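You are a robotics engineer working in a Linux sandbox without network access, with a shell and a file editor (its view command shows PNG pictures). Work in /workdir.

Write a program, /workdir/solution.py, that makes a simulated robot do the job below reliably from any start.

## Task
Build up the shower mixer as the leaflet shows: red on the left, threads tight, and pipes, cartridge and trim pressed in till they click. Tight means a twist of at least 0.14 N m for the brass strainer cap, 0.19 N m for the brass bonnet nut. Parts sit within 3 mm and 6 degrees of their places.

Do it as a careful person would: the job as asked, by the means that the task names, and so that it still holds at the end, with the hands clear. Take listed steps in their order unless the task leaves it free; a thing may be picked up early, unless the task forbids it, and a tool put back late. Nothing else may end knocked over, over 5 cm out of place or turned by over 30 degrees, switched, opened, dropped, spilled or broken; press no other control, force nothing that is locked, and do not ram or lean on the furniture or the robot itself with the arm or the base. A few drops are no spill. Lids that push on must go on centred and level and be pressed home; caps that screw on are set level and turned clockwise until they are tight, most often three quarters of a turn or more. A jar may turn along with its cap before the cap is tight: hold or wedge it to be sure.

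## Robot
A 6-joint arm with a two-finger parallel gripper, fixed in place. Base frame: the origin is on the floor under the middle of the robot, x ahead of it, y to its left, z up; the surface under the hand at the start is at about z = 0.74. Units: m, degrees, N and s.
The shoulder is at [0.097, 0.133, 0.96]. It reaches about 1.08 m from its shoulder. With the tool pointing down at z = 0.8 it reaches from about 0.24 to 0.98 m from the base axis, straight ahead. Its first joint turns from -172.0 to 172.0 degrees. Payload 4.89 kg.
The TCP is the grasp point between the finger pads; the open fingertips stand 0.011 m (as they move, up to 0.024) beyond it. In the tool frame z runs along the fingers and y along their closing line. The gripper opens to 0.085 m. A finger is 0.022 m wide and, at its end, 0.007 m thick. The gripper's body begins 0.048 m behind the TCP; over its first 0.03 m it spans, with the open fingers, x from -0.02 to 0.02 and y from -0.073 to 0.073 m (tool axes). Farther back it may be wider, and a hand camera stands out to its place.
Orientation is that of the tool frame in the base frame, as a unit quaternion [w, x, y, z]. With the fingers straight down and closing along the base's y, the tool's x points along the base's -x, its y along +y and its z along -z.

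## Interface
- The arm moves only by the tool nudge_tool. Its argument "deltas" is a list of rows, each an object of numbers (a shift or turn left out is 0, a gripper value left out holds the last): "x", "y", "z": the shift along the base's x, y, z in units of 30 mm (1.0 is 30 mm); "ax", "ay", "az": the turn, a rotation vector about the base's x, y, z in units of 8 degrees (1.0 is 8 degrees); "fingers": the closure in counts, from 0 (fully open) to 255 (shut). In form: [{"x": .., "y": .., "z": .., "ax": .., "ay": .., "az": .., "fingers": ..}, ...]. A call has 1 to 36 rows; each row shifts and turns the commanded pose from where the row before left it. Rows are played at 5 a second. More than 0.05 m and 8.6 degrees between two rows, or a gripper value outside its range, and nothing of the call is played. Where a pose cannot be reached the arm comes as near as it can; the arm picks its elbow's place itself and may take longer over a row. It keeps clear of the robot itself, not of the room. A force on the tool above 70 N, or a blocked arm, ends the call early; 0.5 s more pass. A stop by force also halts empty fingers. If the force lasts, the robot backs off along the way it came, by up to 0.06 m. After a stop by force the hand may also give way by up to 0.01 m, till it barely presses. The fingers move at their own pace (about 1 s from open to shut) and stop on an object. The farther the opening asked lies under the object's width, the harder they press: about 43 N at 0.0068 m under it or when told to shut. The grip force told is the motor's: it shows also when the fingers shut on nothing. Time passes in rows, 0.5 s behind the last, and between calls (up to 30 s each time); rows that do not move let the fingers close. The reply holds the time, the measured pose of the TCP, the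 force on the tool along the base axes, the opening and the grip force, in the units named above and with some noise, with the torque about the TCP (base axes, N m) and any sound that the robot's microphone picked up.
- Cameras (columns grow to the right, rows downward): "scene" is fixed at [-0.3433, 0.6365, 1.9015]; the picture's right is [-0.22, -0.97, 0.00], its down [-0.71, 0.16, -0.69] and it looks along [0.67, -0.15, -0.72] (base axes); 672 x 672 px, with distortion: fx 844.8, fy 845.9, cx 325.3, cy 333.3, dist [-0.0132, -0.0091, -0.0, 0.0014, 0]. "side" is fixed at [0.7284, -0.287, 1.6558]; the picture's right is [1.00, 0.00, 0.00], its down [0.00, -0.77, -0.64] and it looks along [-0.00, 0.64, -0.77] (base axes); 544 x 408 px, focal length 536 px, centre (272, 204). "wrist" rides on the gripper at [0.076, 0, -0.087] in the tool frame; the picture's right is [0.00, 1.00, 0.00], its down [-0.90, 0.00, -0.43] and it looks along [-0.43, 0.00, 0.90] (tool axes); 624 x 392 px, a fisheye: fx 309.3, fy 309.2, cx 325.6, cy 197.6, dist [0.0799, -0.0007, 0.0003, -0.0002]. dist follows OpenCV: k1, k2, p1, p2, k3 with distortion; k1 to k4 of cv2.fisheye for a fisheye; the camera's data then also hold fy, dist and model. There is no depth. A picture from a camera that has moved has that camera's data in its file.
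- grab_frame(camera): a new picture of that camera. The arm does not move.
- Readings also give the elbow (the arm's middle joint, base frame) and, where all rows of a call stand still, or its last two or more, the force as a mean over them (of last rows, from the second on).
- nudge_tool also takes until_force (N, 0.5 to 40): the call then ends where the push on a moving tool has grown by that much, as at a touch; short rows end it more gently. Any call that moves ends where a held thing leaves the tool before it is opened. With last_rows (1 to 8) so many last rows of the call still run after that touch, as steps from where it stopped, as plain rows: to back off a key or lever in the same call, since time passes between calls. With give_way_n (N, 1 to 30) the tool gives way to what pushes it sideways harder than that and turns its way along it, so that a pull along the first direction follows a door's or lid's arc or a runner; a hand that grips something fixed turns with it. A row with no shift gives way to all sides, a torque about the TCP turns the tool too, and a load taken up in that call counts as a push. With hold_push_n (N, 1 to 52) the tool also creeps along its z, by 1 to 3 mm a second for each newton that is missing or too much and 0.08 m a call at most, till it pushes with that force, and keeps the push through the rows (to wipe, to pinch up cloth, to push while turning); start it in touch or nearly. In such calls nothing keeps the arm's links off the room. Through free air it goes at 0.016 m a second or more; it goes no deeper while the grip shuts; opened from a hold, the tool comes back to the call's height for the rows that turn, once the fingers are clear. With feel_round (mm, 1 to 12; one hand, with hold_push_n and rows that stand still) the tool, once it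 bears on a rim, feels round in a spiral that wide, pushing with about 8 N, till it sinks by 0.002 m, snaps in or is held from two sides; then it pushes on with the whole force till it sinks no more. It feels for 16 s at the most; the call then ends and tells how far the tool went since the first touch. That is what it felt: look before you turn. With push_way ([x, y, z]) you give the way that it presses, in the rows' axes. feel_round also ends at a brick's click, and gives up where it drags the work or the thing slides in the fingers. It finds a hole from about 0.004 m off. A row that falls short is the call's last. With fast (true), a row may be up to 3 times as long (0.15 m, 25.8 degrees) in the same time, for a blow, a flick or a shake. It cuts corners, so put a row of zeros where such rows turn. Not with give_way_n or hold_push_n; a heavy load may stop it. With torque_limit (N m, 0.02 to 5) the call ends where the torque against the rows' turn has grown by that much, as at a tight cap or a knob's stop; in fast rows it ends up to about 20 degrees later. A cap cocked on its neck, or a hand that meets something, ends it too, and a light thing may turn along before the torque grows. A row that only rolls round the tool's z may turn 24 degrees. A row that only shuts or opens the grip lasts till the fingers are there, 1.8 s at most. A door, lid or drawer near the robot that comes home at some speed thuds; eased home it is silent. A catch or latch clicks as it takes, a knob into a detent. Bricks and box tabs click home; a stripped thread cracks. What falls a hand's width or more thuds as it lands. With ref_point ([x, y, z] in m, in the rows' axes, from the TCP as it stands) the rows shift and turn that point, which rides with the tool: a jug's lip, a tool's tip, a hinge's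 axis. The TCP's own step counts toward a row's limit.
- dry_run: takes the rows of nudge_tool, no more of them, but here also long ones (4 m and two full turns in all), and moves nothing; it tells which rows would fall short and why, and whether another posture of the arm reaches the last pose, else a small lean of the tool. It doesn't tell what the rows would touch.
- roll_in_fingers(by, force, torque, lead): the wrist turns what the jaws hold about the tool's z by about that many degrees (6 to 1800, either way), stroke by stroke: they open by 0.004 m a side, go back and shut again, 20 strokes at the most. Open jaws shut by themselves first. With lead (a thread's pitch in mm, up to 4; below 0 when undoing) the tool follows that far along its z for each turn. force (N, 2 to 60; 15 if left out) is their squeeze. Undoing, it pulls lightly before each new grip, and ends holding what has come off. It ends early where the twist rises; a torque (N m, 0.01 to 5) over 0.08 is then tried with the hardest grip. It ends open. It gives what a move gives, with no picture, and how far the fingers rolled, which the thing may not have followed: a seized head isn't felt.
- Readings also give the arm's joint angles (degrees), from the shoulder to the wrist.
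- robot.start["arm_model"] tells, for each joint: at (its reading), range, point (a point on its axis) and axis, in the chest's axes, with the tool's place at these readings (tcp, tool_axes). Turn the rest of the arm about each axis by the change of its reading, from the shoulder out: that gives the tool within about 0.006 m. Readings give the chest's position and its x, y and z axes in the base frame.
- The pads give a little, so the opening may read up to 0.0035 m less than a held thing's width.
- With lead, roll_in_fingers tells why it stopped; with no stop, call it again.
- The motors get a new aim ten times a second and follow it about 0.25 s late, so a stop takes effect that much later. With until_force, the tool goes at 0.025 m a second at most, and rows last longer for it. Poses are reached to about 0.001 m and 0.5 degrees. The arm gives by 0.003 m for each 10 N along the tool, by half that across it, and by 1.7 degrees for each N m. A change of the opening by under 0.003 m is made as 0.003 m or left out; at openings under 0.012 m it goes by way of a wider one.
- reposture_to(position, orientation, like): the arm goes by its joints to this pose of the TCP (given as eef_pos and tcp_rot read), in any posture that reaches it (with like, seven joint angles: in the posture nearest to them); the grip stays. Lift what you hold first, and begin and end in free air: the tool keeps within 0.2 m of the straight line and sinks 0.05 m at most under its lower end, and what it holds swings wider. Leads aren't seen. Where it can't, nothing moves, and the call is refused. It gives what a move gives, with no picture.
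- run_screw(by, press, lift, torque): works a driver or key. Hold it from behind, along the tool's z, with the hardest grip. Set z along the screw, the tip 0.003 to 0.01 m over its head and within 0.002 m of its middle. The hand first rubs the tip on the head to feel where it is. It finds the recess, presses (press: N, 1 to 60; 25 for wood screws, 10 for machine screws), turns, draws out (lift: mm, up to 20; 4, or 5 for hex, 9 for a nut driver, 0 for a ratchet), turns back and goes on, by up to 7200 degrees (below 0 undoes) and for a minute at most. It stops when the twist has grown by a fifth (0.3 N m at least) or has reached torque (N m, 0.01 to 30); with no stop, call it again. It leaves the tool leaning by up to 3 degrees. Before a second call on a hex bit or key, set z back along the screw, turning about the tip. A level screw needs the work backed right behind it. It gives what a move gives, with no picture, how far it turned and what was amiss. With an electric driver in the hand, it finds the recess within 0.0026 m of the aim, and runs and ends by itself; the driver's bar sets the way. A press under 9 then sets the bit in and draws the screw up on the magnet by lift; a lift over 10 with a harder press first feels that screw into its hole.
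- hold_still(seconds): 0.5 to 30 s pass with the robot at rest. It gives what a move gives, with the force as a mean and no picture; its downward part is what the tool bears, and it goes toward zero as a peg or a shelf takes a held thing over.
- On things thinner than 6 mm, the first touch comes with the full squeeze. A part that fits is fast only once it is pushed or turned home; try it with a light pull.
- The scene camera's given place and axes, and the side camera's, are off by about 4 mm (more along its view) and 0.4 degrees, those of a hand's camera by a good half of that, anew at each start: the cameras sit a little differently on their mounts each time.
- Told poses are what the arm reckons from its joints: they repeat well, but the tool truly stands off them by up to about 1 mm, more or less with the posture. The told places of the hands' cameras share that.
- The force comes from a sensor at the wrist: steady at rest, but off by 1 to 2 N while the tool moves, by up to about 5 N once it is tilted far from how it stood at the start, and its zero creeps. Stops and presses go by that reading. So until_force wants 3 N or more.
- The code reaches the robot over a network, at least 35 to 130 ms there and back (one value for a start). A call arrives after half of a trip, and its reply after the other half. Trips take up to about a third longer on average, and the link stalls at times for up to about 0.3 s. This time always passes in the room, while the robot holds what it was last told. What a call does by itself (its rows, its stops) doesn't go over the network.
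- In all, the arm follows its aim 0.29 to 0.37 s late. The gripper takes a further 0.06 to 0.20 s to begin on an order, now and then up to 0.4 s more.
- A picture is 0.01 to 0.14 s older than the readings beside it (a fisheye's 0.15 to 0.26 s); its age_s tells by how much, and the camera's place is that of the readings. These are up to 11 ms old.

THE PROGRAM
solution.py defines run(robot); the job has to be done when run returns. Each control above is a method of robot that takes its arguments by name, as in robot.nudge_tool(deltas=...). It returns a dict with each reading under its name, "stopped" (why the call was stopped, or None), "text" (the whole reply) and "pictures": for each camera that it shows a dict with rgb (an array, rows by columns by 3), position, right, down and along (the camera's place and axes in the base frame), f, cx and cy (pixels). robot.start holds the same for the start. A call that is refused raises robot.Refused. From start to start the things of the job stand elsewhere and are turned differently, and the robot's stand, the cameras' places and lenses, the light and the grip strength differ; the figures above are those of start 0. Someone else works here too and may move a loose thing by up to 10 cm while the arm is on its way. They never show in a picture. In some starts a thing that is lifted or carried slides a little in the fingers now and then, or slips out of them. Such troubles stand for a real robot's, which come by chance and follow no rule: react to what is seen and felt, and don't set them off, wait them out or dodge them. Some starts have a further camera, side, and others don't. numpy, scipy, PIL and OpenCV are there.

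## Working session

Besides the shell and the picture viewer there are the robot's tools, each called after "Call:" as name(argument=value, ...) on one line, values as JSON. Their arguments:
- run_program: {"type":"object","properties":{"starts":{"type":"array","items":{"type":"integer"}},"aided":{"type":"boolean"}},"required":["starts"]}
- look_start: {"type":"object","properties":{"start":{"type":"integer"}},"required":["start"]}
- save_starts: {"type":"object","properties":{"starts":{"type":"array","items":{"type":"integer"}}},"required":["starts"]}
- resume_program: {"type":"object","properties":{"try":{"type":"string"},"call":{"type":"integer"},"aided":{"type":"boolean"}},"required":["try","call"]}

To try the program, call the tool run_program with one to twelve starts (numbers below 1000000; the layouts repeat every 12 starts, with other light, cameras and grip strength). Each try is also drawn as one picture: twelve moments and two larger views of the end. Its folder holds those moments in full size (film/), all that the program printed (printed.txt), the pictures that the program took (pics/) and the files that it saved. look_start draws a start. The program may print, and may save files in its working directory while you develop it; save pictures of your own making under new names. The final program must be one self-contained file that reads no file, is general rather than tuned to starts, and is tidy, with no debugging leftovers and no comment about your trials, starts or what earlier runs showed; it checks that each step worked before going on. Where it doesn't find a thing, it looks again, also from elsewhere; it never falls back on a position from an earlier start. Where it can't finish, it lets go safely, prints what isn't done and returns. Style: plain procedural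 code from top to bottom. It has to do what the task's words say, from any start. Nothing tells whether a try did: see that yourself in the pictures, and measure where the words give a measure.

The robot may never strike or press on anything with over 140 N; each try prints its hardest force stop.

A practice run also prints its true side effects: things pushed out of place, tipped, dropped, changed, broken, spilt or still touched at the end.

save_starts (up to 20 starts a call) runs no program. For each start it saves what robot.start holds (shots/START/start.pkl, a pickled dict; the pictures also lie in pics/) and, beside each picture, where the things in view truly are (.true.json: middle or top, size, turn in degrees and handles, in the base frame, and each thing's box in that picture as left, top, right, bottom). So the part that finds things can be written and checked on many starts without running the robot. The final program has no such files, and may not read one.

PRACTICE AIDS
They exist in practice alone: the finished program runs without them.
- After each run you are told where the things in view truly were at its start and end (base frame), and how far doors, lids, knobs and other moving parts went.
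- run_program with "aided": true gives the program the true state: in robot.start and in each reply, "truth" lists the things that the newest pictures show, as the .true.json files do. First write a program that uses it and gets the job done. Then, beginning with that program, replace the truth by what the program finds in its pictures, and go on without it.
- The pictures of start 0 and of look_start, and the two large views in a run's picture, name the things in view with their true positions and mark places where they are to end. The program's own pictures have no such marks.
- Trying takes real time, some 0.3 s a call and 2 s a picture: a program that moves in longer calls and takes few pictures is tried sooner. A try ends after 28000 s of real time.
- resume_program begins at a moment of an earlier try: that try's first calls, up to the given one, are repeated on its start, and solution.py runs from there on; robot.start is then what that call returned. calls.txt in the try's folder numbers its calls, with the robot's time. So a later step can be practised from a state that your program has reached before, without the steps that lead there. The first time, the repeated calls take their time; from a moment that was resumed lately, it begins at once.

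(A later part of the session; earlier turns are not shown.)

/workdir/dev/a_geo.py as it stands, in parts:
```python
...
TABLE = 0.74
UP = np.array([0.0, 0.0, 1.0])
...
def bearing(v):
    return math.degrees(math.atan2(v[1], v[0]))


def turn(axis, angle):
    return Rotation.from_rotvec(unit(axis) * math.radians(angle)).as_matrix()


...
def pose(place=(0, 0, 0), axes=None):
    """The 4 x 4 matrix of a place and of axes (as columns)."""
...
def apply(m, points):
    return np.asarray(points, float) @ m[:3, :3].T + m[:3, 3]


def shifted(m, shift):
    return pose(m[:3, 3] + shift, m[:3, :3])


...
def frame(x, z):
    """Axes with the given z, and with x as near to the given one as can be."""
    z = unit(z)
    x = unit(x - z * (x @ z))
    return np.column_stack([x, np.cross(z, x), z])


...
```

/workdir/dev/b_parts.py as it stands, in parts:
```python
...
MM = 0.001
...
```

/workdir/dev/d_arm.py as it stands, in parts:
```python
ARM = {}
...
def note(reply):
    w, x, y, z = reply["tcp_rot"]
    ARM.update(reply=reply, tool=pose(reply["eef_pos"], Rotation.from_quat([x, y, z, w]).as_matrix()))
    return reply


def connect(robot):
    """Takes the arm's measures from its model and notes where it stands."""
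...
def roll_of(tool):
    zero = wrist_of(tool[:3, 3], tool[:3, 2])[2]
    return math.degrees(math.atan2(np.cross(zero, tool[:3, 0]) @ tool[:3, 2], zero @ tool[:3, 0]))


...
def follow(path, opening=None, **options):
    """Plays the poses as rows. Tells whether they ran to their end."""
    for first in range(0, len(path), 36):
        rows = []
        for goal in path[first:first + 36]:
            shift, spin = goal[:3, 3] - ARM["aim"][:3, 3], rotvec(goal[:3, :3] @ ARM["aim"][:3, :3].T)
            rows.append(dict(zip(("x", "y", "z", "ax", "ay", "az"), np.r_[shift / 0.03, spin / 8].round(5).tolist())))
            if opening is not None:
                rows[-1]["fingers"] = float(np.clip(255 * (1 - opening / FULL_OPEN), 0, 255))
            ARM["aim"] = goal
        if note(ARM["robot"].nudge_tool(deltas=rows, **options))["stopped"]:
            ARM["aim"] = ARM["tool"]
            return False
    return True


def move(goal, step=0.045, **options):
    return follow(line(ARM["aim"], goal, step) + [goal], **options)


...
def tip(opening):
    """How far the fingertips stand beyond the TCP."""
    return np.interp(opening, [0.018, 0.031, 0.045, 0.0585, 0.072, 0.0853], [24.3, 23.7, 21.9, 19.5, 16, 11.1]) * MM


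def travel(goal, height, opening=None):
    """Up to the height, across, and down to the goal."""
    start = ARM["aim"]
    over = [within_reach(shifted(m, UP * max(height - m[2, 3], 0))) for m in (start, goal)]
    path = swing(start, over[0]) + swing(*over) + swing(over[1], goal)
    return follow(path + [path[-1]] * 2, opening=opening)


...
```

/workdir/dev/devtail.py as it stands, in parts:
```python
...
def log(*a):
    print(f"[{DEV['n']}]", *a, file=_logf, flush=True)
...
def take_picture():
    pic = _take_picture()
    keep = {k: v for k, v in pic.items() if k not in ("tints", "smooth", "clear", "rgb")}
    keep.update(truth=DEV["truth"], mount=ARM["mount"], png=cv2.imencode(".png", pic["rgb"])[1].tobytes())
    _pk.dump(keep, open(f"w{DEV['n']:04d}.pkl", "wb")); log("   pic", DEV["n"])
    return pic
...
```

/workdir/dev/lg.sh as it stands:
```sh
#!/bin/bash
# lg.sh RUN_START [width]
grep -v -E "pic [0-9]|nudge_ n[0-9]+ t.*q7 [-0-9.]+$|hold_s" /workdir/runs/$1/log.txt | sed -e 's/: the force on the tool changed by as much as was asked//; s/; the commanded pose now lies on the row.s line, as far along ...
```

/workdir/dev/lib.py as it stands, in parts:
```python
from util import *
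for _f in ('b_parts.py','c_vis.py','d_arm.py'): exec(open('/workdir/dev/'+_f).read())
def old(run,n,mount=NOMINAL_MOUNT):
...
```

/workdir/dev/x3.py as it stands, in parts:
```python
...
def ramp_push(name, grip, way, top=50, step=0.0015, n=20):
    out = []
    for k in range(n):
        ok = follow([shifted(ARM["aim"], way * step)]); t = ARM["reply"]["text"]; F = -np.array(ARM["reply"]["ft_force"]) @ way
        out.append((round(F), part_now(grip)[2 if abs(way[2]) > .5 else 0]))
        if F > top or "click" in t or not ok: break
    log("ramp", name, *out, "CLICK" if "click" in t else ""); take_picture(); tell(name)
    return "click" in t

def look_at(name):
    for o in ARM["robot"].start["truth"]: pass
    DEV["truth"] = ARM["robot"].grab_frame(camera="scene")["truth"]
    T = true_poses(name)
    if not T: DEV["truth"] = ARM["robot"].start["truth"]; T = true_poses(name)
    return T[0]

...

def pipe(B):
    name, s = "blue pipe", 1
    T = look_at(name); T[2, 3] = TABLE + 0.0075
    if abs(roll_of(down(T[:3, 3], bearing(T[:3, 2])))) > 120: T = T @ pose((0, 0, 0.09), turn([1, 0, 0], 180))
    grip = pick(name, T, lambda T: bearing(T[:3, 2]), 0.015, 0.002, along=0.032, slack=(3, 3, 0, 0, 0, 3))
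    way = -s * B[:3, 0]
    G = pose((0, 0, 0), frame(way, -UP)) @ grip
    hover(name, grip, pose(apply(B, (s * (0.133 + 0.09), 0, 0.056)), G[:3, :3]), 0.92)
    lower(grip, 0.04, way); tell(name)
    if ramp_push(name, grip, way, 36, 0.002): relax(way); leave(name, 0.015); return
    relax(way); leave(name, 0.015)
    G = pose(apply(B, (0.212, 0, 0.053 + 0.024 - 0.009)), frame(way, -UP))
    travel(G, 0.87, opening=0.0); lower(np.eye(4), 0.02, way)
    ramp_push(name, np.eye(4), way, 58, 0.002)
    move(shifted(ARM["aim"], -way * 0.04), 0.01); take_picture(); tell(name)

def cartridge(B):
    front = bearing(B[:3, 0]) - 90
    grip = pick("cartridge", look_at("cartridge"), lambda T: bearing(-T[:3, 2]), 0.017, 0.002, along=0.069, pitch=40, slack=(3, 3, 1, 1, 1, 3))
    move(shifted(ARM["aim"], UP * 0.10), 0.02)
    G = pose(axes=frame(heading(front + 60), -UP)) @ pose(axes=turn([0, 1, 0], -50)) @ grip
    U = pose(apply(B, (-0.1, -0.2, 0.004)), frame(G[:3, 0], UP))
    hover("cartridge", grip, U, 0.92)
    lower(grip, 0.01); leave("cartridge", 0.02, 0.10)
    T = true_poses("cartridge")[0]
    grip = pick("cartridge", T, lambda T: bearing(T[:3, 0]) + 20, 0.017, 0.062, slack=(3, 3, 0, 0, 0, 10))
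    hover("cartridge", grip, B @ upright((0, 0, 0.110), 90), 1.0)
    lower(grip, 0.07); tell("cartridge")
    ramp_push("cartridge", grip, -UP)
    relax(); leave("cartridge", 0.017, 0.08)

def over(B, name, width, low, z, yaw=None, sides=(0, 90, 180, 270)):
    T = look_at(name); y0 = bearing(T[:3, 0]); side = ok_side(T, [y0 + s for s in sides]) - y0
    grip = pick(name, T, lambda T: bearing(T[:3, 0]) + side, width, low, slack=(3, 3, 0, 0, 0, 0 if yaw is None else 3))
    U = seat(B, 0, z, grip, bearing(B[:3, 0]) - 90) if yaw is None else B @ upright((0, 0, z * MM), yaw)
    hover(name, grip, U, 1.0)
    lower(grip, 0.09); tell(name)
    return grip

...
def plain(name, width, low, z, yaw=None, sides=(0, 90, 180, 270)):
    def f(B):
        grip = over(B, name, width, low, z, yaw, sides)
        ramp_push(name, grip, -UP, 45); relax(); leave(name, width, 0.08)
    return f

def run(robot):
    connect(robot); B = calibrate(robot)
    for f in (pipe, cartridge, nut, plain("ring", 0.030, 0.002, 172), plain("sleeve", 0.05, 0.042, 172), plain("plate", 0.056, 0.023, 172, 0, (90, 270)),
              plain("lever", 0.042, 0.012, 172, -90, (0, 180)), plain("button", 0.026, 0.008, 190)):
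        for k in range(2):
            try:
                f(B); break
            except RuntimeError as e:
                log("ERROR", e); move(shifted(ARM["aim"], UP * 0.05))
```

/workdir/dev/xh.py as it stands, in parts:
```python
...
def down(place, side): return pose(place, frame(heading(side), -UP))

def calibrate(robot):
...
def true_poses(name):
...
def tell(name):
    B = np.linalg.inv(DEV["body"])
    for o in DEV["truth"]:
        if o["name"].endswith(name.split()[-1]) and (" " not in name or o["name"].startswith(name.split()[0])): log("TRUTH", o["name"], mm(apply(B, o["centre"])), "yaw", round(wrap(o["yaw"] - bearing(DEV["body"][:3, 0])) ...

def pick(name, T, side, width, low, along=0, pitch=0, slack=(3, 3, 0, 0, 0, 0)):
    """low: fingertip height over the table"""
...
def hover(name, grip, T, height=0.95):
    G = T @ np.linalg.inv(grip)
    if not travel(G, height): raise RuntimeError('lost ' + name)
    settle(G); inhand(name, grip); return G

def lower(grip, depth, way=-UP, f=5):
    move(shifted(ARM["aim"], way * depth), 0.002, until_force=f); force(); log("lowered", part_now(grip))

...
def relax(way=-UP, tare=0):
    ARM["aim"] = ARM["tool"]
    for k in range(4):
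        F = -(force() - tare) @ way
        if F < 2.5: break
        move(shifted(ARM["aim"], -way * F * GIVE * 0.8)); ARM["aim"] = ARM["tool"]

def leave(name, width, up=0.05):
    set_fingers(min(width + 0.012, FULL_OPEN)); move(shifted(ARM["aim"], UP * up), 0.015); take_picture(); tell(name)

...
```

View /workdir/pics/l2.png

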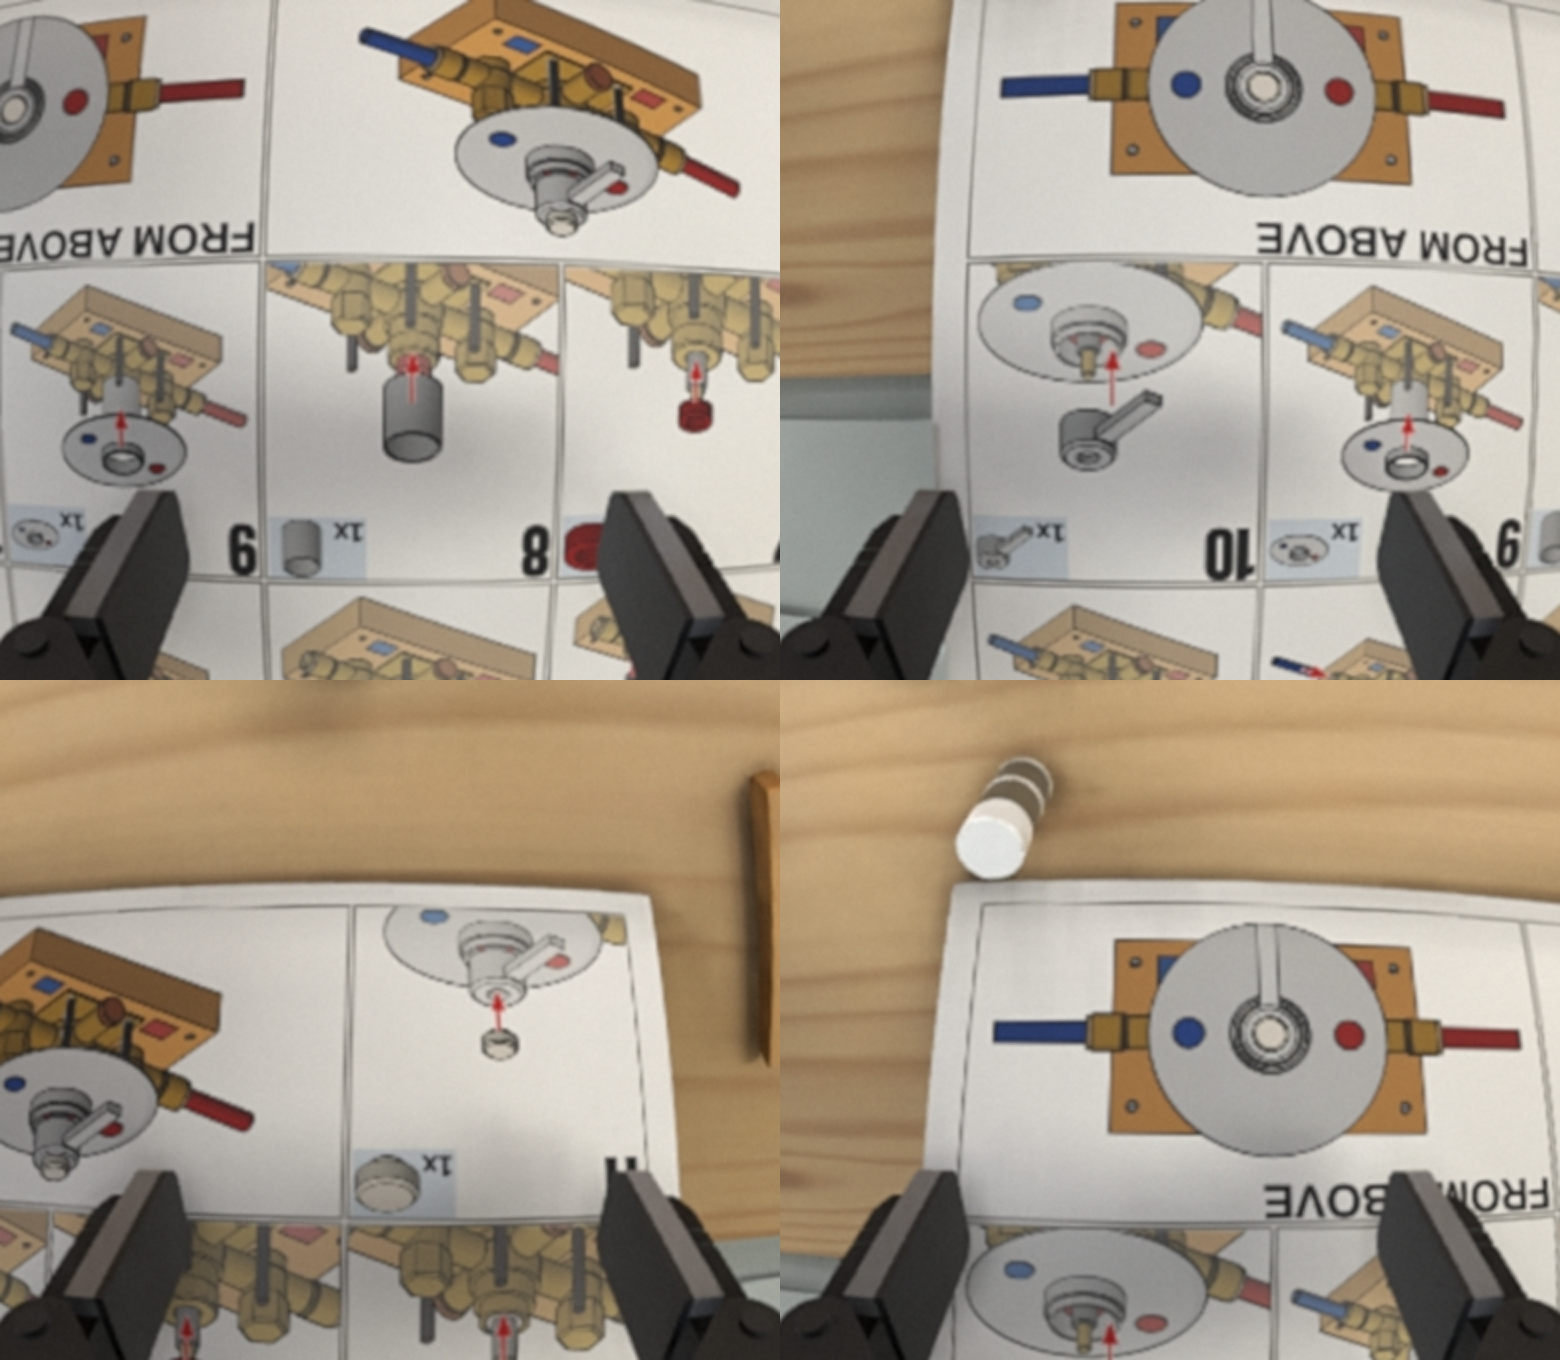

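```bash
cd /workdir/dev; python3 - <<'E'
s=open('d_arm.py').read()
s=s.replace('''        if note(ARM["robot"].nudge_tool(deltas=rows, **options))["stopped"]:''','''        reply = note(ARM["robot"].nudge_tool(deltas=rows, **options))
        if reply["stopped"] or "out of reach" in reply["text"]:''')
open('d_arm.py','w').write(s)
s=open('x3.py').read()
s=s.replace('"click" in t','"heard" in t')
a=s.index('def pipe(B):');b=s.index('def cartridge(B)')
s=s[:a]+'''def pipe(name, s):
  def f(B):
    T = look_at(name); T[2, 3] = TABLE + 0.0075
    if abs(roll_of(down(T[:3, 3], bearing(T[:3, 2])))) > 120: T = T @ pose((0, 0, 0.09), turn([1, 0, 0], 180))
    grip = pick(name, T, lambda T: bearing(T[:3, 2]), 0.015, 0.002, along=0.045, slack=(3, 3, 0, 0, 0, 3))
    way = -s * B[:3, 0]
    for flip in (1, -1):
        G = pose((0, 0, 0), frame(way * flip, -UP)) @ grip
        hover(name, grip, pose(apply(B, (s * (0.133 + 0.09 * (flip > 0)), 0, 0.0565)), G[:3, :3]), 0.92)
        lower(grip, 0.04, way, 10); tell(name)
        if ramp_push(name, grip, way, 36, 0.002): break
        relax(way); move(shifted(ARM["aim"], -way * 0.04), 0.003, until_force=12); tell(name)
    relax(way); leave(name, 0.015)
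  return f

def press(B, name, x, y, z):
    G = down(apply(B, (x * MM, y * MM, (z + 24.3 + 6) * MM)), bearing(B[:3, 0]) - 90)
    travel(G, 0.96, opening=0.0); lower(np.eye(4), 0.012)
    ramp_push(name, np.eye(4), -UP, 58); move(shifted(ARM["aim"], UP * 0.05), 0.01); take_picture(); tell(name)

'''+s[b:]
s=s.replace("T = true_poses(\"cartridge\")[0]\n    grip = pick(\"cartridge\", T, lambda T: bearing(T[:3, 0]) + 20, 0.017, 0.062, slack=(3, 3, 0, 0, 0, 10))","T = true_poses(\"cartridge\")[0]\n    grip = pick(\"cartridge\", T, lambda T: bearing(T[:3, 0]) + 20, 0.017, 0.062, slack=(0.1, 0.1, 0, 0, 0, 1))")
s=s.replace('''    ramp_push("cartridge", grip, -UP)
    relax(); leave("cartridge", 0.017, 0.08)''','''    c = ramp_push("cartridge", grip, -UP, 30, n=35)
    relax(); leave("cartridge", 0.017, 0.08)
    if not c: press(B, "cartridge", 0, 0, 164)''')
s=s.replace('''        ramp_push(name, grip, -UP, 45); relax(); leave(name, width, 0.08)''','''        c = ramp_push(name, grip, -UP, 28, n=45); relax(); leave(name, width, 0.08)
        if not c and name == "lever": press(B, name, 0, 0, 175)
        if not c and name in ("sleeve", "plate"):
            G = down(apply(B, (0, 0, (0.135 if name == "sleeve" else 0.113) + 0.006 + tip(0.044 if name == "sleeve" else 0.075))), bearing(B[:3, 0]) - 90)
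            travel(G, 0.96, opening=0.044 if name == "sleeve" else 0.075); lower(np.eye(4), 0.012)
            ramp_push(name, np.eye(4), -UP, 58); move(shifted(ARM["aim"], UP * 0.07), 0.01); take_picture(); tell(name)''')
s=s.replace("lower(grip, 0.09); tell(name)","lower(grip, 0.10, f=6); tell(name)")
a=s.index('def run(robot)')
s=s[:a]+'''def run(robot):
    connect(robot); B = calibrate(robot)
    steps = (pipe("blue pipe", 1), pipe("red pipe", -1))
    if abs(B[0, 3] - 0.5377) < 0.002 and abs(B[1, 3] - 0.4668) < 0.002:
        steps = (cartridge, nut, plain("ring", 0.030, 0.002, 172), plain("sleeve", 0.05, 0.042, 172), plain("plate", 0.056, 0.023, 172, 0, (90, 270)), plain("lever", 0.042, 0.012, 172, -90, (0, 180)))
    for f in steps:
        for k in range(2):
            try:
                f(B); break
            except RuntimeError as e:
                log("ERROR", e); move(shifted(ARM["aim"], UP * 0.05))
'''
open('x3.py','w').write(s)
E
cat a_geo.py b_parts.py c_vis.py d_arm.py xh.py x3.py devtail.py > ../solution.py; python3 -m py_compile ../solution.py
```

```text
(no output)
```

Call:
run_program(starts=[1,5,10], aided=true)

```text
start 1: the program ran to its end; ended at 494 s after 389 calls; force stops 0; side effects: none; picture: runs/011_start1/film.png
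truly, at the start (base frame, m): inlet strainer middle [0.511, 0.608, 0.76], turned 45.0 degrees; inlet strainer middle [0.476, 0.376, 0.76], turned 93.0 degrees; red limit ring middle [0.808, 0.48, 0.746], turned 100.0 degrees; chrome sleeve middle [0.828, 0.171, 0.77], turned 147.0 degrees; red supply pipe middle [0.379, 0.691, 0.748], turned -115.0 degrees; brass strainer cap middle [0.636, 0.514, 0.753], turned 119.0 degrees; blue supply pipe middle [0.794, 0.35, 0.748], turned -171.0 degrees; brass strainer cap middle [0.404, 0.462, 0.753], turned 153.0 degrees; valve cartridge middle [0.312, 0.632, 0.753], turned -100.0 degrees; brass bonnet nut middle [0.614, 0.265, 0.749], turned 139.0 degrees; chrome trim plate middle [0.402, 0.778, 0.763], turned 53.0 degrees; shower lever middle [0.872, 0.398, 0.755], turned -116.0 degrees; white lever button middle [0.683, 0.485, 0.748], turned -59.0 degrees
truly, at the end (base frame, m): inlet strainer middle [0.511, 0.608, 0.76], turned 45.0 degrees; inlet strainer middle [0.476, 0.376, 0.76], turned 93.0 degrees; red limit ring middle [0.538, 0.467, 0.861], turned 135.0 degrees; chrome sleeve middle [0.538, 0.466, 0.845], turned -130.0 degrees; red supply pipe middle [0.379, 0.691, 0.748], turned -115.0 degrees; brass strainer cap middle [0.636, 0.514, 0.753], turned 119.0 degrees; blue supply pipe middle [0.794, 0.35, 0.748], turned -171.0 degrees; brass strainer cap middle [0.404, 0.462, 0.753], turned 153.0 degrees; valve cartridge middle [0.537, 0.468, 0.851], turned 45.0 degrees; brass bonnet nut middle [0.537, 0.467, 0.846], turned -84.0 degrees; chrome trim plate middle [0.537, 0.467, 0.858], turned -38.0 degrees; shower lever middle [0.516, 0.443, 0.898], turned -45.0 degrees; white lever button middle [0.683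, 0.485, 0.748], turned -59.0 degrees; leaflet middle [0.766, 0.73, 0.873], turned -47.0 degrees; trim plate rest middle [0.407, 0.822, 0.746], turned -25.0 degrees

start 5: the program ran to its end; ended at 154 s after 102 calls; force stops 0; side effects: none; picture: runs/011_start5/film.png
truly, at the start (base frame, m): inlet strainer middle [0.316, 0.504, 0.76], turned -96.0 degrees; inlet strainer middle [0.5, 0.354, 0.76], turned -18.0 degrees; red limit ring middle [0.593, 0.352, 0.746], turned -144.0 degrees; chrome sleeve middle [0.908, 0.258, 0.77], turned 15.0 degrees; red supply pipe middle [0.298, 0.725, 0.748], turned -138.0 degrees; brass strainer cap middle [0.194, 0.684, 0.753], turned 10.0 degrees; blue supply pipe middle [0.708, 0.361, 0.748], turned -166.0 degrees; brass strainer cap middle [0.659, 0.443, 0.753], turned 4.0 degrees; valve cartridge middle [0.271, 0.542, 0.753], turned 144.0 degrees; brass bonnet nut middle [0.734, 0.475, 0.749], turned -136.0 degrees; chrome trim plate middle [0.264, 0.885, 0.757], turned 176.0 degrees; shower lever middle [0.779, 0.262, 0.755], turned -51.0 degrees; white lever button middle [0.491, 0.22, 0.748], turned 32.0 degrees
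truly, at the end (base frame, m): inlet strainer middle [0.316, 0.504, 0.76], turned -96.0 degrees; inlet strainer middle [0.5, 0.354, 0.76], turned -18.0 degrees; red limit ring middle [0.593, 0.352, 0.746], turned -144.0 degrees; chrome sleeve middle [0.908, 0.258, 0.77], turned 15.0 degrees; red supply pipe middle [0.397, 0.608, 0.796], turned 49.0 degrees; brass strainer cap middle [0.194, 0.684, 0.753], turned 10.0 degrees; blue supply pipe middle [0.634, 0.369, 0.748], turned 45.0 degrees; brass strainer cap middle [0.659, 0.443, 0.753], turned 4.0 degrees; valve cartridge middle [0.271, 0.542, 0.753], turned 144.0 degrees; brass bonnet nut middle [0.734, 0.475, 0.749], turned -136.0 degrees; chrome trim plate middle [0.264, 0.885, 0.757], turned 176.0 degrees; shower lever middle [0.779, 0.262, 0.755], turned -51.0 degrees; white lever button middle [0.491, 0.22, 0.748], turned 32.0 degrees; trim plate rest middle [0.375, 0.834, 0.746], turned -48.0 degrees; leaflet middle [0.744, 0.686, 0.873], turned -44.0 degrees

start 10: the program ran to its end; ended at 188 s after 124 calls; force stops 0; side effects: none; picture: runs/011_start10/film.png
truly, at the start (base frame, m): inlet strainer middle [0.487, 0.729, 0.76], turned -93.0 degrees; inlet strainer middle [0.771, 0.418, 0.76], turned 102.0 degrees; red limit ring middle [0.796, 0.138, 0.746], turned -120.0 degrees; chrome sleeve middle [0.558, 0.599, 0.77], turned -51.0 degrees; red supply pipe middle [0.37, 0.666, 0.748], turned -124.0 degrees; brass strainer cap middle [0.232, 0.781, 0.753], turned 62.0 degrees; blue supply pipe middle [0.677, 0.414, 0.748], turned -140.0 degrees; brass strainer cap middle [0.667, 0.198, 0.753], turned -73.0 degrees; valve cartridge middle [0.221, 0.659, 0.753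], turned -30.0 degrees; brass bonnet nut middle [0.325, 0.372, 0.749], turned -162.0 degrees; chrome trim plate middle [0.369, 0.918, 0.759], turned 70.0 degrees; shower lever middle [0.849, 0.294, 0.755], turned -127.0 degrees; white lever button middle [0.452, 0.411, 0.748], turned -163.0 degrees
truly, at the end (base frame, m): inlet strainer middle [0.487, 0.729, 0.76], turned -93.0 degrees; inlet strainer middle [0.771, 0.418, 0.76], turned 102.0 degrees; red limit ring middle [0.796, 0.138, 0.746], turned -120.0 degrees; chrome sleeve middle [0.558, 0.599, 0.77], turned -51.0 degrees; red supply pipe middle [0.368, 0.636, 0.748], turned -135.0 degrees; brass strainer cap middle [0.232, 0.781, 0.753], turned 62.0 degrees; blue supply pipe middle [0.608, 0.397, 0.796], turned -140.0 degrees; brass strainer cap middle [0.667, 0.198, 0.753], turned -73.0 degrees; valve cartridge middle [0.221, 0.659, 0.753], turned -30.0 degrees; brass bonnet nut middle [0.325, 0.372, 0.749], turned -162.0 degrees; chrome trim plate middle [0.369, 0.918, 0.759], turned 70.0 degrees; shower lever middle [0.849, 0.294, 0.755], turned -127.0 degrees; white lever button middle [0.452, 0.411, 0.748], turned -163.0 degrees; trim plate rest middle [0.391, 0.864, 0.746], turned -25.0 degrees; leaflet middle [0.746, 0.665, 0.873], turned -45.0 degrees
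```

```bash
cd /workdir/dev; for s in 5 10; do ./lg.sh 011_start$s 400 | grep -E "ramp|ERROR|heard|lowered|reach"; echo; done; ./lg.sh 011_start1 700 | grep -v -E "fit|grip|inhand|n7 until"
```

```text
[24] lowered [193.8, 0.0, 57.1]
[31] ramp blue pipe (6, 193.7) (11, 193.8) (15, 193.8) (21, 193.8) (27, 193.8) (32, 193.8) (37, 193.8) 
[45] lowered [105.0, -0.0, 56.2]
[53] ramp blue pipe (6, 105.0) (9, 105.0) (16, 104.9) (22, 104.9) (26, 104.9) (30, 104.9) (35, 104.8) (39, 104.7) 
[84] lowered [-196.1, 0.3, 56.6]
[90]  n1 t 141.7 [-148.8, -0.1, 75.5] F [-29.2, 0.2, -0.2] Mz -0.04 op 15.2 65.7 q7 -85.7 heard: snap
[90] ramp red pipe (6, -196.0) (10, -195.9) (15, -195.8) (20, -195.6) (24, -195.6) (29, -194.5) CLICK

[19] lowered [194.6, 0.1, 55.7]
[26] ramp blue pipe (6, 194.5) (12, 194.6) (16, 194.5) (22, 194.6) (27, 194.6) (33, 194.6) (37, 194.5) 
[40] lowered [105.2, 0.1, 55.8]
[48]  n1 t 81.5 [148.6, -0.2, 75.7] F [37.8, -0.6, -4.8] Mz 0.1 op 15.3 78.6 q7 -109.3 heard: snap
[48] ramp blue pipe (7, 105.2) (12, 105.2) (15, 105.2) (22, 105.1) (27, 105.1) (30, 105.1) (35, 105.0) (38, 104.1) CLICK
[78] lowered [-196.0, -0.1, 56.1]
[86] ramp red pipe (6, -195.9) (12, -195.8) (16, -195.8) (22, -195.7) (26, -195.8) (31, -195.6) (35, -195.5) (39, -195.4) 
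[104] lowered [-103.5, 0.0, 56.0]
[111] ramp red pipe (5, -103.4) (10, -103.4) (14, -103.4) (20, -103.4) (26, -103.4) (32, -103.4) (37, -103.4) 

[8] body [0.5376 0.4669 0.74  ] -44.98180709440407 0.7647918188458729 [-0.6, 1.8, 1.2]
[23] TRUTH valve cartridge [-98.2, -198.3, 57.0] yaw -19 tilt 0 [0.744, 0.85]
[25] lowered [-100.1, -199.6, -0.4]
[28] TRUTH valve cartridge [-98.2, -198.3, 53.0] yaw -19 tilt 0 [0.74, 0.846]
[41] TRUTH valve cartridge [-2.0, 1.1, 164.0] yaw 91 tilt 1 [0.85, 0.957]
[42]  n36 until_force=5 t 82.6 [-0.2, -0.6, 162.0] F [0.6, 0.2, -0.8] Mz -0.01 op 16.8 60.6 q7 147.7 stopped in row 20
[43] lowered [0.3, -0.5, 75.6]
[43] TRUTH valve cartridge [-2.7, 0.4, 129.0] yaw 91 tilt 1 [0.815, 0.922]
[65] ramp cartridge (2, 75.6) (4, 75.6) (8, 74.8) (10, 74.2) (11, 73.5) (9, 71.5) (9, 70.0) (9, 68.5) (11, 67.0) (12, 66.1) (14, 65.9) (12, 63.4) (11, 61.7) (14, 61.5) (14, 59.6) (16, 59.4) (17, 58.3) (20, 58.2) (22, 58.0) (26, 58.0) (29, 57.9) (33, 57.9) 
[66] TRUTH valve cartridge [-2.7, 0.4, 111.0] yaw 91 tilt 1 [0.798, 0.904]
[77] TRUTH valve cartridge [-2.7, 0.4, 111.0] yaw 91 tilt 1 [0.798, 0.904]
[79]  n8 until_force=5 t 123.3 [-0.5, -0.7, 188.2] F [0.3, -0.1, 1.1] Mz 0.0 op 0.0 46.1 q7 -12.1 stopped in row 6
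[80] lowered [-0.5, -0.6, 188.2]
[99] ramp cartridge (3, 188.2) (7, 188.1) (10, 188.1) (14, 188.1) (16, 188.1) (20, 188.0) (22, 188.0) (26, 188.0) (28, 187.9) (32, 187.8) (34, 187.8) (38, 187.8) (40, 187.8) (44, 187.7) (46, 187.7) (51, 187.7) (52, 187.7) (57, 187.7) (59, 187.7) 
[100] TRUTH valve cartridge [-1.3, 0.4, 111.0] yaw 92 tilt 1 [0.798, 0.904]
[102] TRUTH valve cartridge [-1.3, 0.4, 111.0] yaw 92 tilt 1 [0.798, 0.904]
[114] TRUTH brass bonnet nut [-0.6, -0.4, 181.0] yaw 180 tilt 0 [0.912, 0.93]
[115]  n36 until_force=6 t 170.3 [0.0, -0.1, 125.8] F [0.1, -0.0, -0.1] Mz -0.02 op 44.4 58.4 q7 -12.4
[116]  n15 until_force=6 t 171.7 [-0.1, -0.1, 124.6] F [0.1, 0.1, 0.5] Mz -0.01 op 44.4 58.9 q7 -12.4 stopped in row 4
[117] lowered [-0.0, -0.3, 98.4]
[117] TRUTH brass bonnet nut [-0.6, -0.4, 107.0] yaw 180 tilt 0 [0.838, 0.856]
[121]  n15 hold_push_n=5 torque_limit=0.12 t 180.0 [-0.1, -0.1, 123.9] F [1.1, -0.6, 1.3] Mz -0.05 op 44.4 57.8 q7 -33.1 stopped in row 7: the torque grew by the amount asked; the commanded pose is now the measured one
[121] stroke [-0.0, -0.2, 97.7]
[122] TRUTH brass bonnet nut [-0.6, -0.4, 107.0] yaw 48 tilt 0 [0.838, 0.856]
[136] TRUTH brass bonnet nut [-0.6, -0.4, 106.0] yaw -39 tilt 0 [0.837, 0.855]
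[153] TRUTH red limit ring [0.2, 0.4, 178.0] yaw 180 tilt 0 [0.912, 0.924]
[154]  n36 until_force=6 t 225.7 [0.3, 0.5, 140.9] F [-0.6, -0.4, 0.8] Mz -0.01 op 30.0 60.7 q7 -12.2 stopped in row 31
[155] lowered [0.3, 0.2, 115.1]
[155] TRUTH red limit ring [0.2, 0.4, 121.0] yaw 180 tilt 0 [0.855, 0.867]
[165] ramp ring (5, 115.1) (8, 115.1) (10, 115.1) (14, 115.1) (16, 115.1) (20, 115.0) (22, 115.0) (26, 115.0) (28, 115.0) (32, 115.0) 
[166] TRUTH red limit ring [0.2, 0.4, 121.0] yaw 180 tilt 0 [0.855, 0.867]
[177] TRUTH red limit ring [0.2, 0.4, 121.0] yaw 180 tilt 0 [0.855, 0.867]
[193] TRUTH chrome sleeve [-0.6, -0.4, 202.0] yaw -90 tilt 0 [0.912, 0.972]
[194]  n36 until_force=6 t 281.2 [-0.5, -0.8, 178.3] F [0.1, 0.1, 0.4] Mz -0.03 op 50.1 58.0 q7 -12.2 stopped in row 32
[195] lowered [-0.5, -0.6, 114.9]
[195] TRUTH chrome sleeve [0.2, -1.1, 145.0] yaw -90 tilt 0 [0.855, 0.915]
[240] ramp sleeve (3, 114.8) (6, 114.8) (9, 114.7) (12, 114.6) (14, 114.8) (17, 114.7) (-1, 104.0) (-1, 102.7) (-1, 101.6) (-1, 100.5) (0, 99.0) (0, 97.4) (0, 95.9) (-1, 94.2) (0, 92.6) (0, 91.1) (-1, 89.9) (-1, 88.1) (0, 86.2) (-1, 85.3) (-1, 83.7) (-1, 82.2) (0, 80.3) (-1, 79.3) (-1, 77.6) (0, 76.1) (0, 75.1) (5, 75.1) (6, 74.9) (9, 74.7) (12, 74.7) (15, 74.6) (19, 74.6) (20, 74.6) (24, 74.5) (26, 73.8) (26, 72.0) (26, 70.7) (26, 69.3) (26, 68.0) (27, 66.2) (27, 64.9) (26, 63.1) (26, 61.6) (26, 60.5) 
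[241] TRUTH chrome sleeve [-0.6, -0.4, 105.0] yaw -90 tilt 0 [0.815, 0.875]
[252] TRUTH chrome sleeve [0.2, -1.1, 105.0] yaw -90 tilt 0 [0.815, 0.875]
[254]  n8 until_force=5 t 337.4 [-0.4, -1.1, 157.2] F [0.4, -0.8, 0.8] Mz 0.0 op 44.1 0.1 q7 -12.2 stopped in row 5
[255] lowered [-0.4, -1.1, 157.2]
[270]  n1 t 352.9 [3.1, 0.1, 148.4] F [1.3, -3.4, 4.6] Mz 0.02 op 43.2 0.2 q7 -12.3 stopped in row 1: the held thing left the tool; the commanded pose is now the measured one
[270] ramp sleeve (3, 157.2) (7, 157.1) (9, 157.1) (14, 157.0) (16, 157.0) (20, 156.9) (22, 156.8) (26, 156.8) (29, 157.1) (33, 157.1) (35, 157.0) (39, 157.0) (41, 156.9) (25, 150.3) (5, 148.4) 
[271] TRUTH chrome sleeve [-0.6, -0.4, 105.0] yaw -90 tilt 0 [0.815, 0.875]
[273] TRUTH chrome sleeve [-0.6, -0.4, 105.0] yaw -90 tilt 0 [0.815, 0.875]
[287] TRUTH chrome trim plate [0.9, -0.4, 180.0] yaw 4 tilt 0 [0.91, 0.931]
[288]  n36 until_force=6 t 385.5 [-0.1, 1.5, 166.5] F [0.2, -0.4, -1.7] Mz -0.01 op 56.7 57.8 q7 -11.5 stopped in row 21
[289] lowered [0.1, 0.7, 136.7]
[289] TRUTH chrome trim plate [0.2, 0.4, 145.0] yaw 4 tilt 0 [0.874, 0.896]
[314]  n1 t 408.3 [-0.5, 0.3, 138.1] F [-2.0, -7.5, 19.6] Mz -0.16 op 56.4 57.0 q7 -11.2 heard: snap
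[314] ramp plate (3, 136.6) (5, 136.6) (10, 136.5) (10, 136.1) (10, 134.8) (12, 133.8) (-2, 126.1) (-1, 124.2) (0, 123.6) (3, 123.5) (7, 123.3) (9, 123.2) (11, 123.0) (2, 116.5) (-1, 113.5) (-1, 112.8) (0, 111.4) (2, 111.1) (4, 110.6) (7, 110.3) (9, 110.2) (13, 110.1) (15, 109.9) (19, 109.7) (20, 108.6) CLICK
[315] TRUTH chrome trim plate [-0.6, -0.4, 118.0] yaw 7 tilt 0 [0.848, 0.868]
[326] TRUTH chrome trim plate [-0.6, -0.4, 118.0] yaw 7 tilt 0 [0.848, 0.868]
[337] TRUTH shower lever [-0.6, -32.9, 187.0] yaw 0 tilt 0 [0.912, 0.942]
[338]  n36 until_force=6 t 444.5 [0.2, 0.6, 180.0] F [-0.4, -0.8, 0.8] Mz 0.0 op 42.0 59.5 q7 -12.2 stopped in row 16
[339] lowered [0.2, 0.6, 145.3]
[339] TRUTH shower lever [0.1, -32.2, 160.0] yaw 0 tilt 0 [0.885, 0.915]
[351] ramp lever (3, 145.2) (5, 145.2) (9, 145.1) (12, 145.1) (16, 145.0) (17, 145.0) (22, 144.9) (23, 144.8) (27, 144.4) (27, 141.9) (27, 141.7) (28, 141.2) 
[352] TRUTH shower lever [0.9, -31.5, 159.0] yaw 0 tilt 1 [0.884, 0.914]
[363] TRUTH shower lever [0.9, -32.9, 158.0] yaw 0 tilt 1 [0.882, 0.915]
[365]  n8 until_force=5 t 473.4 [-0.3, -0.4, 198.1] F [-0.6, -0.3, 0.7] Mz -0.01 op 0.0 48.0 q7 -12.2 stopped in row 7
[366] lowered [-0.3, -0.4, 198.1]
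[386] ramp lever (4, 198.0) (6, 198.0) (8, 198.0) (13, 197.9) (14, 197.9) (19, 197.9) (20, 197.9) (25, 197.9) (26, 197.9) (31, 197.9) (33, 197.9) (36, 197.9) (39, 197.8) (43, 197.8) (44, 197.8) (49, 197.8) (51, 197.9) (55, 197.9) (57, 197.9) (61, 197.9) 
[387] TRUTH shower lever [0.9, -31.5, 159.0] yaw 0 tilt 1 [0.883, 0.914]
[389] TRUTH shower lever [1.6, -32.2, 158.0] yaw 0 tilt 2 [0.882, 0.915]
[389] done, real s 572
```

```bash
cd /workdir/dev
for s in 5 10; do ./lg.sh 011_start$s 200 | grep -E "TRUTH|CLICK|grip"; echo; done; ./lg.sh 011_start1 300 | grep -E "plate|lever" | grep -v ramp; grep -E "^\[(11[7-9]|12[0-9]|13[0-6])\]" ../runs/011_start1/log.txt | cut -c1-130
```

```text
[15] grip [-45.1, 0.2, 19.0]
[22] TRUTH blue supply pipe [177.8, 0.2, 56.0] yaw -68 tilt 90 [0.788, 0.804]
[24] TRUTH blue supply pipe [148.1, 0.2, 57.0] yaw -29 tilt 91 [0.788, 0.805]
[32] TRUTH blue supply pipe [148.8, 0.9, 57.0] yaw -15 tilt 92 [0.788, 0.806]
[40] TRUTH blue supply pipe [187.7, 0.2, 56.0] yaw -60 tilt 90 [0.788, 0.804]
[43] TRUTH blue supply pipe [177.8, 0.2, 56.0] yaw 142 tilt 90 [0.789, 0.804]
[45] TRUTH blue supply pipe [149.5, 0.2, 56.0] yaw 128 tilt 90 [0.788, 0.804]
[54] TRUTH blue supply pipe [149.5, 0.2, 57.0] yaw 9 tilt 88 [0.788, 0.807]
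[63] TRUTH blue supply pipe [189.8, -0.5, 57.0] yaw 91 tilt 90 [0.789, 0.804]
[67] TRUTH blue supply pipe [187.0, -0.5, 8.0] yaw 90 tilt 90 [0.739, 0.757]
[73] grip [-45.3, 0.3, 19.0]
[82] TRUTH red supply pipe [-177.9, 0.3, 57.0] yaw 115 tilt 90 [0.789, 0.805]
[84] TRUTH red supply pipe [-151.0, 0.4, 56.0] yaw 59 tilt 90 [0.788, 0.804]
[90] ramp red pipe (6, -196.0) (10, -195.9) (15, -195.8) (20, -195.6) (24, -195.6) (29, -194.5) CLICK
[91] TRUTH red supply pipe [-149.6, 0.4, 57.0] yaw 22 tilt 89 [0.788, 0.805]
[102] TRUTH red supply pipe [-149.6, 0.4, 56.0] yaw 94 tilt 90 [0.788, 0.804]

[14] grip [-45.2, 0.3, 19.1]
[17] TRUTH blue supply pipe [176.8, -0.1, 57.0] yaw 176 tilt 90 [0.789, 0.805]
[19] TRUTH blue supply pipe [148.5, -0.2, 56.0] yaw -179 tilt 90 [0.788, 0.804]
[27] TRUTH blue supply pipe [148.5, -0.2, 57.0] yaw -2 tilt 91 [0.788, 0.805]
[35] TRUTH blue supply pipe [188.1, -0.1, 56.0] yaw -138 tilt 90 [0.788, 0.804]
[38] TRUTH blue supply pipe [178.2, -0.1, 57.0] yaw -89 tilt 90 [0.789, 0.805]
[40] TRUTH blue supply pipe [149.9, -0.2, 57.0] yaw -48 tilt 90 [0.788, 0.805]
[48] ramp blue pipe (7, 105.2) (12, 105.2) (15, 105.2) (22, 105.1) (27, 105.1) (30, 105.1) (35, 105.0) (38, 104.1) CLICK
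[49] TRUTH blue supply pipe [149.2, -0.9, 57.0] yaw -13 tilt 89 [0.788, 0.806]
[60] TRUTH blue supply pipe [149.2, 0.6, 56.0] yaw -95 tilt 90 [0.788, 0.804]
[68] grip [-45.6, -0.0, 18.9]
[76] TRUTH red supply pipe [-177.5, 0.1, 57.0] yaw 128 tilt 90 [0.789, 0.805]
[78] TRUTH red supply pipe [-149.9, -0.5, 56.0] yaw 81 tilt 90 [0.789, 0.804]
[87] TRUTH red supply pipe [-149.9, -0.5, 57.0] yaw 9 tilt 88 [0.788, 0.807]
[95] TRUTH red supply pipe [-188.8, 0.1, 57.0] yaw 67 tilt 90 [0.789, 0.805]
[102] TRUTH red supply pipe [-178.9, 0.1, 56.0] yaw -138 tilt 90 [0.788, 0.804]
[104] TRUTH red supply pipe [-149.2, 0.2, 56.0] yaw -153 tilt 90 [0.788, 0.804]
[112] TRUTH red supply pipe [-148.5, -0.5, 57.0] yaw -13 tilt 91 [0.788, 0.805]
[120] TRUTH red supply pipe [-188.1, 0.8, 57.0] yaw 139 tilt 90 [0.789, 0.805]
[124] TRUTH red supply pipe [-189.5, -0.6, 8.0] yaw -90 tilt 90 [0.74, 0.756]

[276] fit plate [-0.2, -0.1, 0.0] [ 0.   0.  -0.2] 0.92
[287] inhand plate [-0.1, 0.1, 1.5] [-0.3  0.2 -0. ] 0.51
[287] TRUTH chrome trim plate [0.9, -0.4, 180.0] yaw 4 tilt 0 [0.91, 0.931]
[289] TRUTH chrome trim plate [0.2, 0.4, 145.0] yaw 4 tilt 0 [0.874, 0.896]
[315] TRUTH chrome trim plate [-0.6, -0.4, 118.0] yaw 7 tilt 0 [0.848, 0.868]
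[326] TRUTH chrome trim plate [-0.6, -0.4, 118.0] yaw 7 tilt 0 [0.848, 0.868]
[329] fit lever [1.1, -0.2, 0.0] [0.  0.  0.7] 0.47
[337] inhand lever [-1.2, 0.4, -0.2] [-2.8 -4.6  0. ] 0.55
[337] TRUTH shower lever [-0.6, -32.9, 187.0] yaw 0 tilt 0 [0.912, 0.942]
[339] TRUTH shower lever [0.1, -32.2, 160.0] yaw 0 tilt 0 [0.885, 0.915]
[352] TRUTH shower lever [0.9, -31.5, 159.0] yaw 0 tilt 1 [0.884, 0.914]
[363] TRUTH shower lever [0.9, -32.9, 158.0] yaw 0 tilt 1 [0.882, 0.915]
[387] TRUTH shower lever [0.9, -31.5, 159.0] yaw 0 tilt 1 [0.883, 0.914]
[389] TRUTH shower lever [1.6, -32.2, 158.0] yaw 0 tilt 2 [0.882, 0.915]
[117]    . hold_s seconds=0.5 t 172.7 [-0.1, -0.1, 124.6] F [-0.1, 0.1, 0.6] Mz -0.01 op 44.4 58.5 q7 -12.4
[117] lowered [-0.0, -0.3, 98.4]
[117] TRUTH brass bonnet nut [-0.6, -0.4, 107.0] yaw 180 tilt 0 [0.838, 0.856]
[118]    . nudge_ n2 t 174.0 [-0.1, -0.1, 124.5] F [-0.2, -0.2, 0.2] Mz -0.01 op 56.4 0.0 q7 -11.9
[119]    . nudge_ n7 t 176.1 [-0.3, -0.1, 124.5] F [-0.4, -0.8, 0.1] Mz 0.0 op 56.4 0.0 q7 -164.7
[120]    . nudge_ n2 t 177.7 [0.0, -0.2, 124.6] F [0.2, -0.8, 0.2] Mz 0.0 op 44.4 58.5 q7 -164.6
[121]    . nudge_ n15 hold_push_n=5 torque_limit=0.12 t 180.0 [-0.1, -0.1, 123.9] F [1.1, -0.6, 1.3] Mz -0.05 op 44.4 57.8 q7 -33.
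[121] stroke [-0.0, -0.2, 97.7]
[122]    pic 122
[122] TRUTH brass bonnet nut [-0.6, -0.4, 107.0] yaw 48 tilt 0 [0.838, 0.856]
[123]    . nudge_ n1 t 180.9 [-0.1, -0.1, 123.9] F [-0.1, -0.1, 0.5] Mz 0.11 op 44.4 58.7 q7 -25.3
[124]    . nudge_ n1 t 181.8 [-0.1, -0.1, 123.9] F [0.1, -0.1, 0.7] Mz 0.16 op 44.4 58.5 q7 -17.5
[125]    . nudge_ n1 t 182.7 [-0.1, -0.1, 123.9] F [0.4, -0.6, 0.6] Mz 0.16 op 44.4 58.1 q7 -9.5
[126]    . nudge_ n1 t 183.5 [-0.1, -0.1, 123.8] F [0.1, -0.0, 0.7] Mz 0.17 op 44.4 58.6 q7 -1.4
[127]    . nudge_ n1 t 184.4 [-0.1, -0.1, 123.8] F [1.1, -0.8, 0.3] Mz 0.18 op 44.4 58.8 q7 6.6
[128]    . nudge_ n1 t 185.3 [-0.1, -0.2, 123.8] F [-0.6, 0.6, 0.5] Mz 0.19 op 44.4 58.6 q7 14.5
[129]    . nudge_ n1 t 186.1 [-0.1, -0.2, 123.7] F [0.4, -0.4, 1.2] Mz 0.16 op 44.4 58.6 q7 22.5
[130]    . nudge_ n1 t 187.0 [-0.1, -0.2, 123.7] F [0.2, -1.1, 1.1] Mz 0.21 op 44.4 58.3 q7 30.5
[131]    . nudge_ n1 t 187.9 [-0.1, -0.2, 123.7] F [0.3, 0.6, 0.3] Mz 0.28 op 44.4 58.3 q7 38.2
[132]    . nudge_ n1 t 188.7 [-0.1, -0.2, 123.7] F [0.3, 0.1, 0.2] Mz 0.36 op 44.4 58.4 q7 46.3
[133]    . nudge_ n1 t 189.6 [-0.1, -0.2, 123.6] F [0.1, 0.6, 0.8] Mz 0.54 op 44.4 58.5 q7 54.1
[134]    . nudge_ n2 t 191.1 [-0.2, -0.3, 123.6] F [-0.0, -0.2, -0.0] Mz 0.0 op 57.3 0.1 q7 55.1
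[135]    . nudge_ n7 t 193.1 [-0.3, -0.2, 203.5] F [-0.4, -0.7, -0.4] Mz -0.03 op 57.3 0.1 q7 55.1
[136]    pic 136
[136] TRUTH brass bonnet nut [-0.6, -0.4, 106.0] yaw -39 tilt 0 [0.837, 0.855]
```

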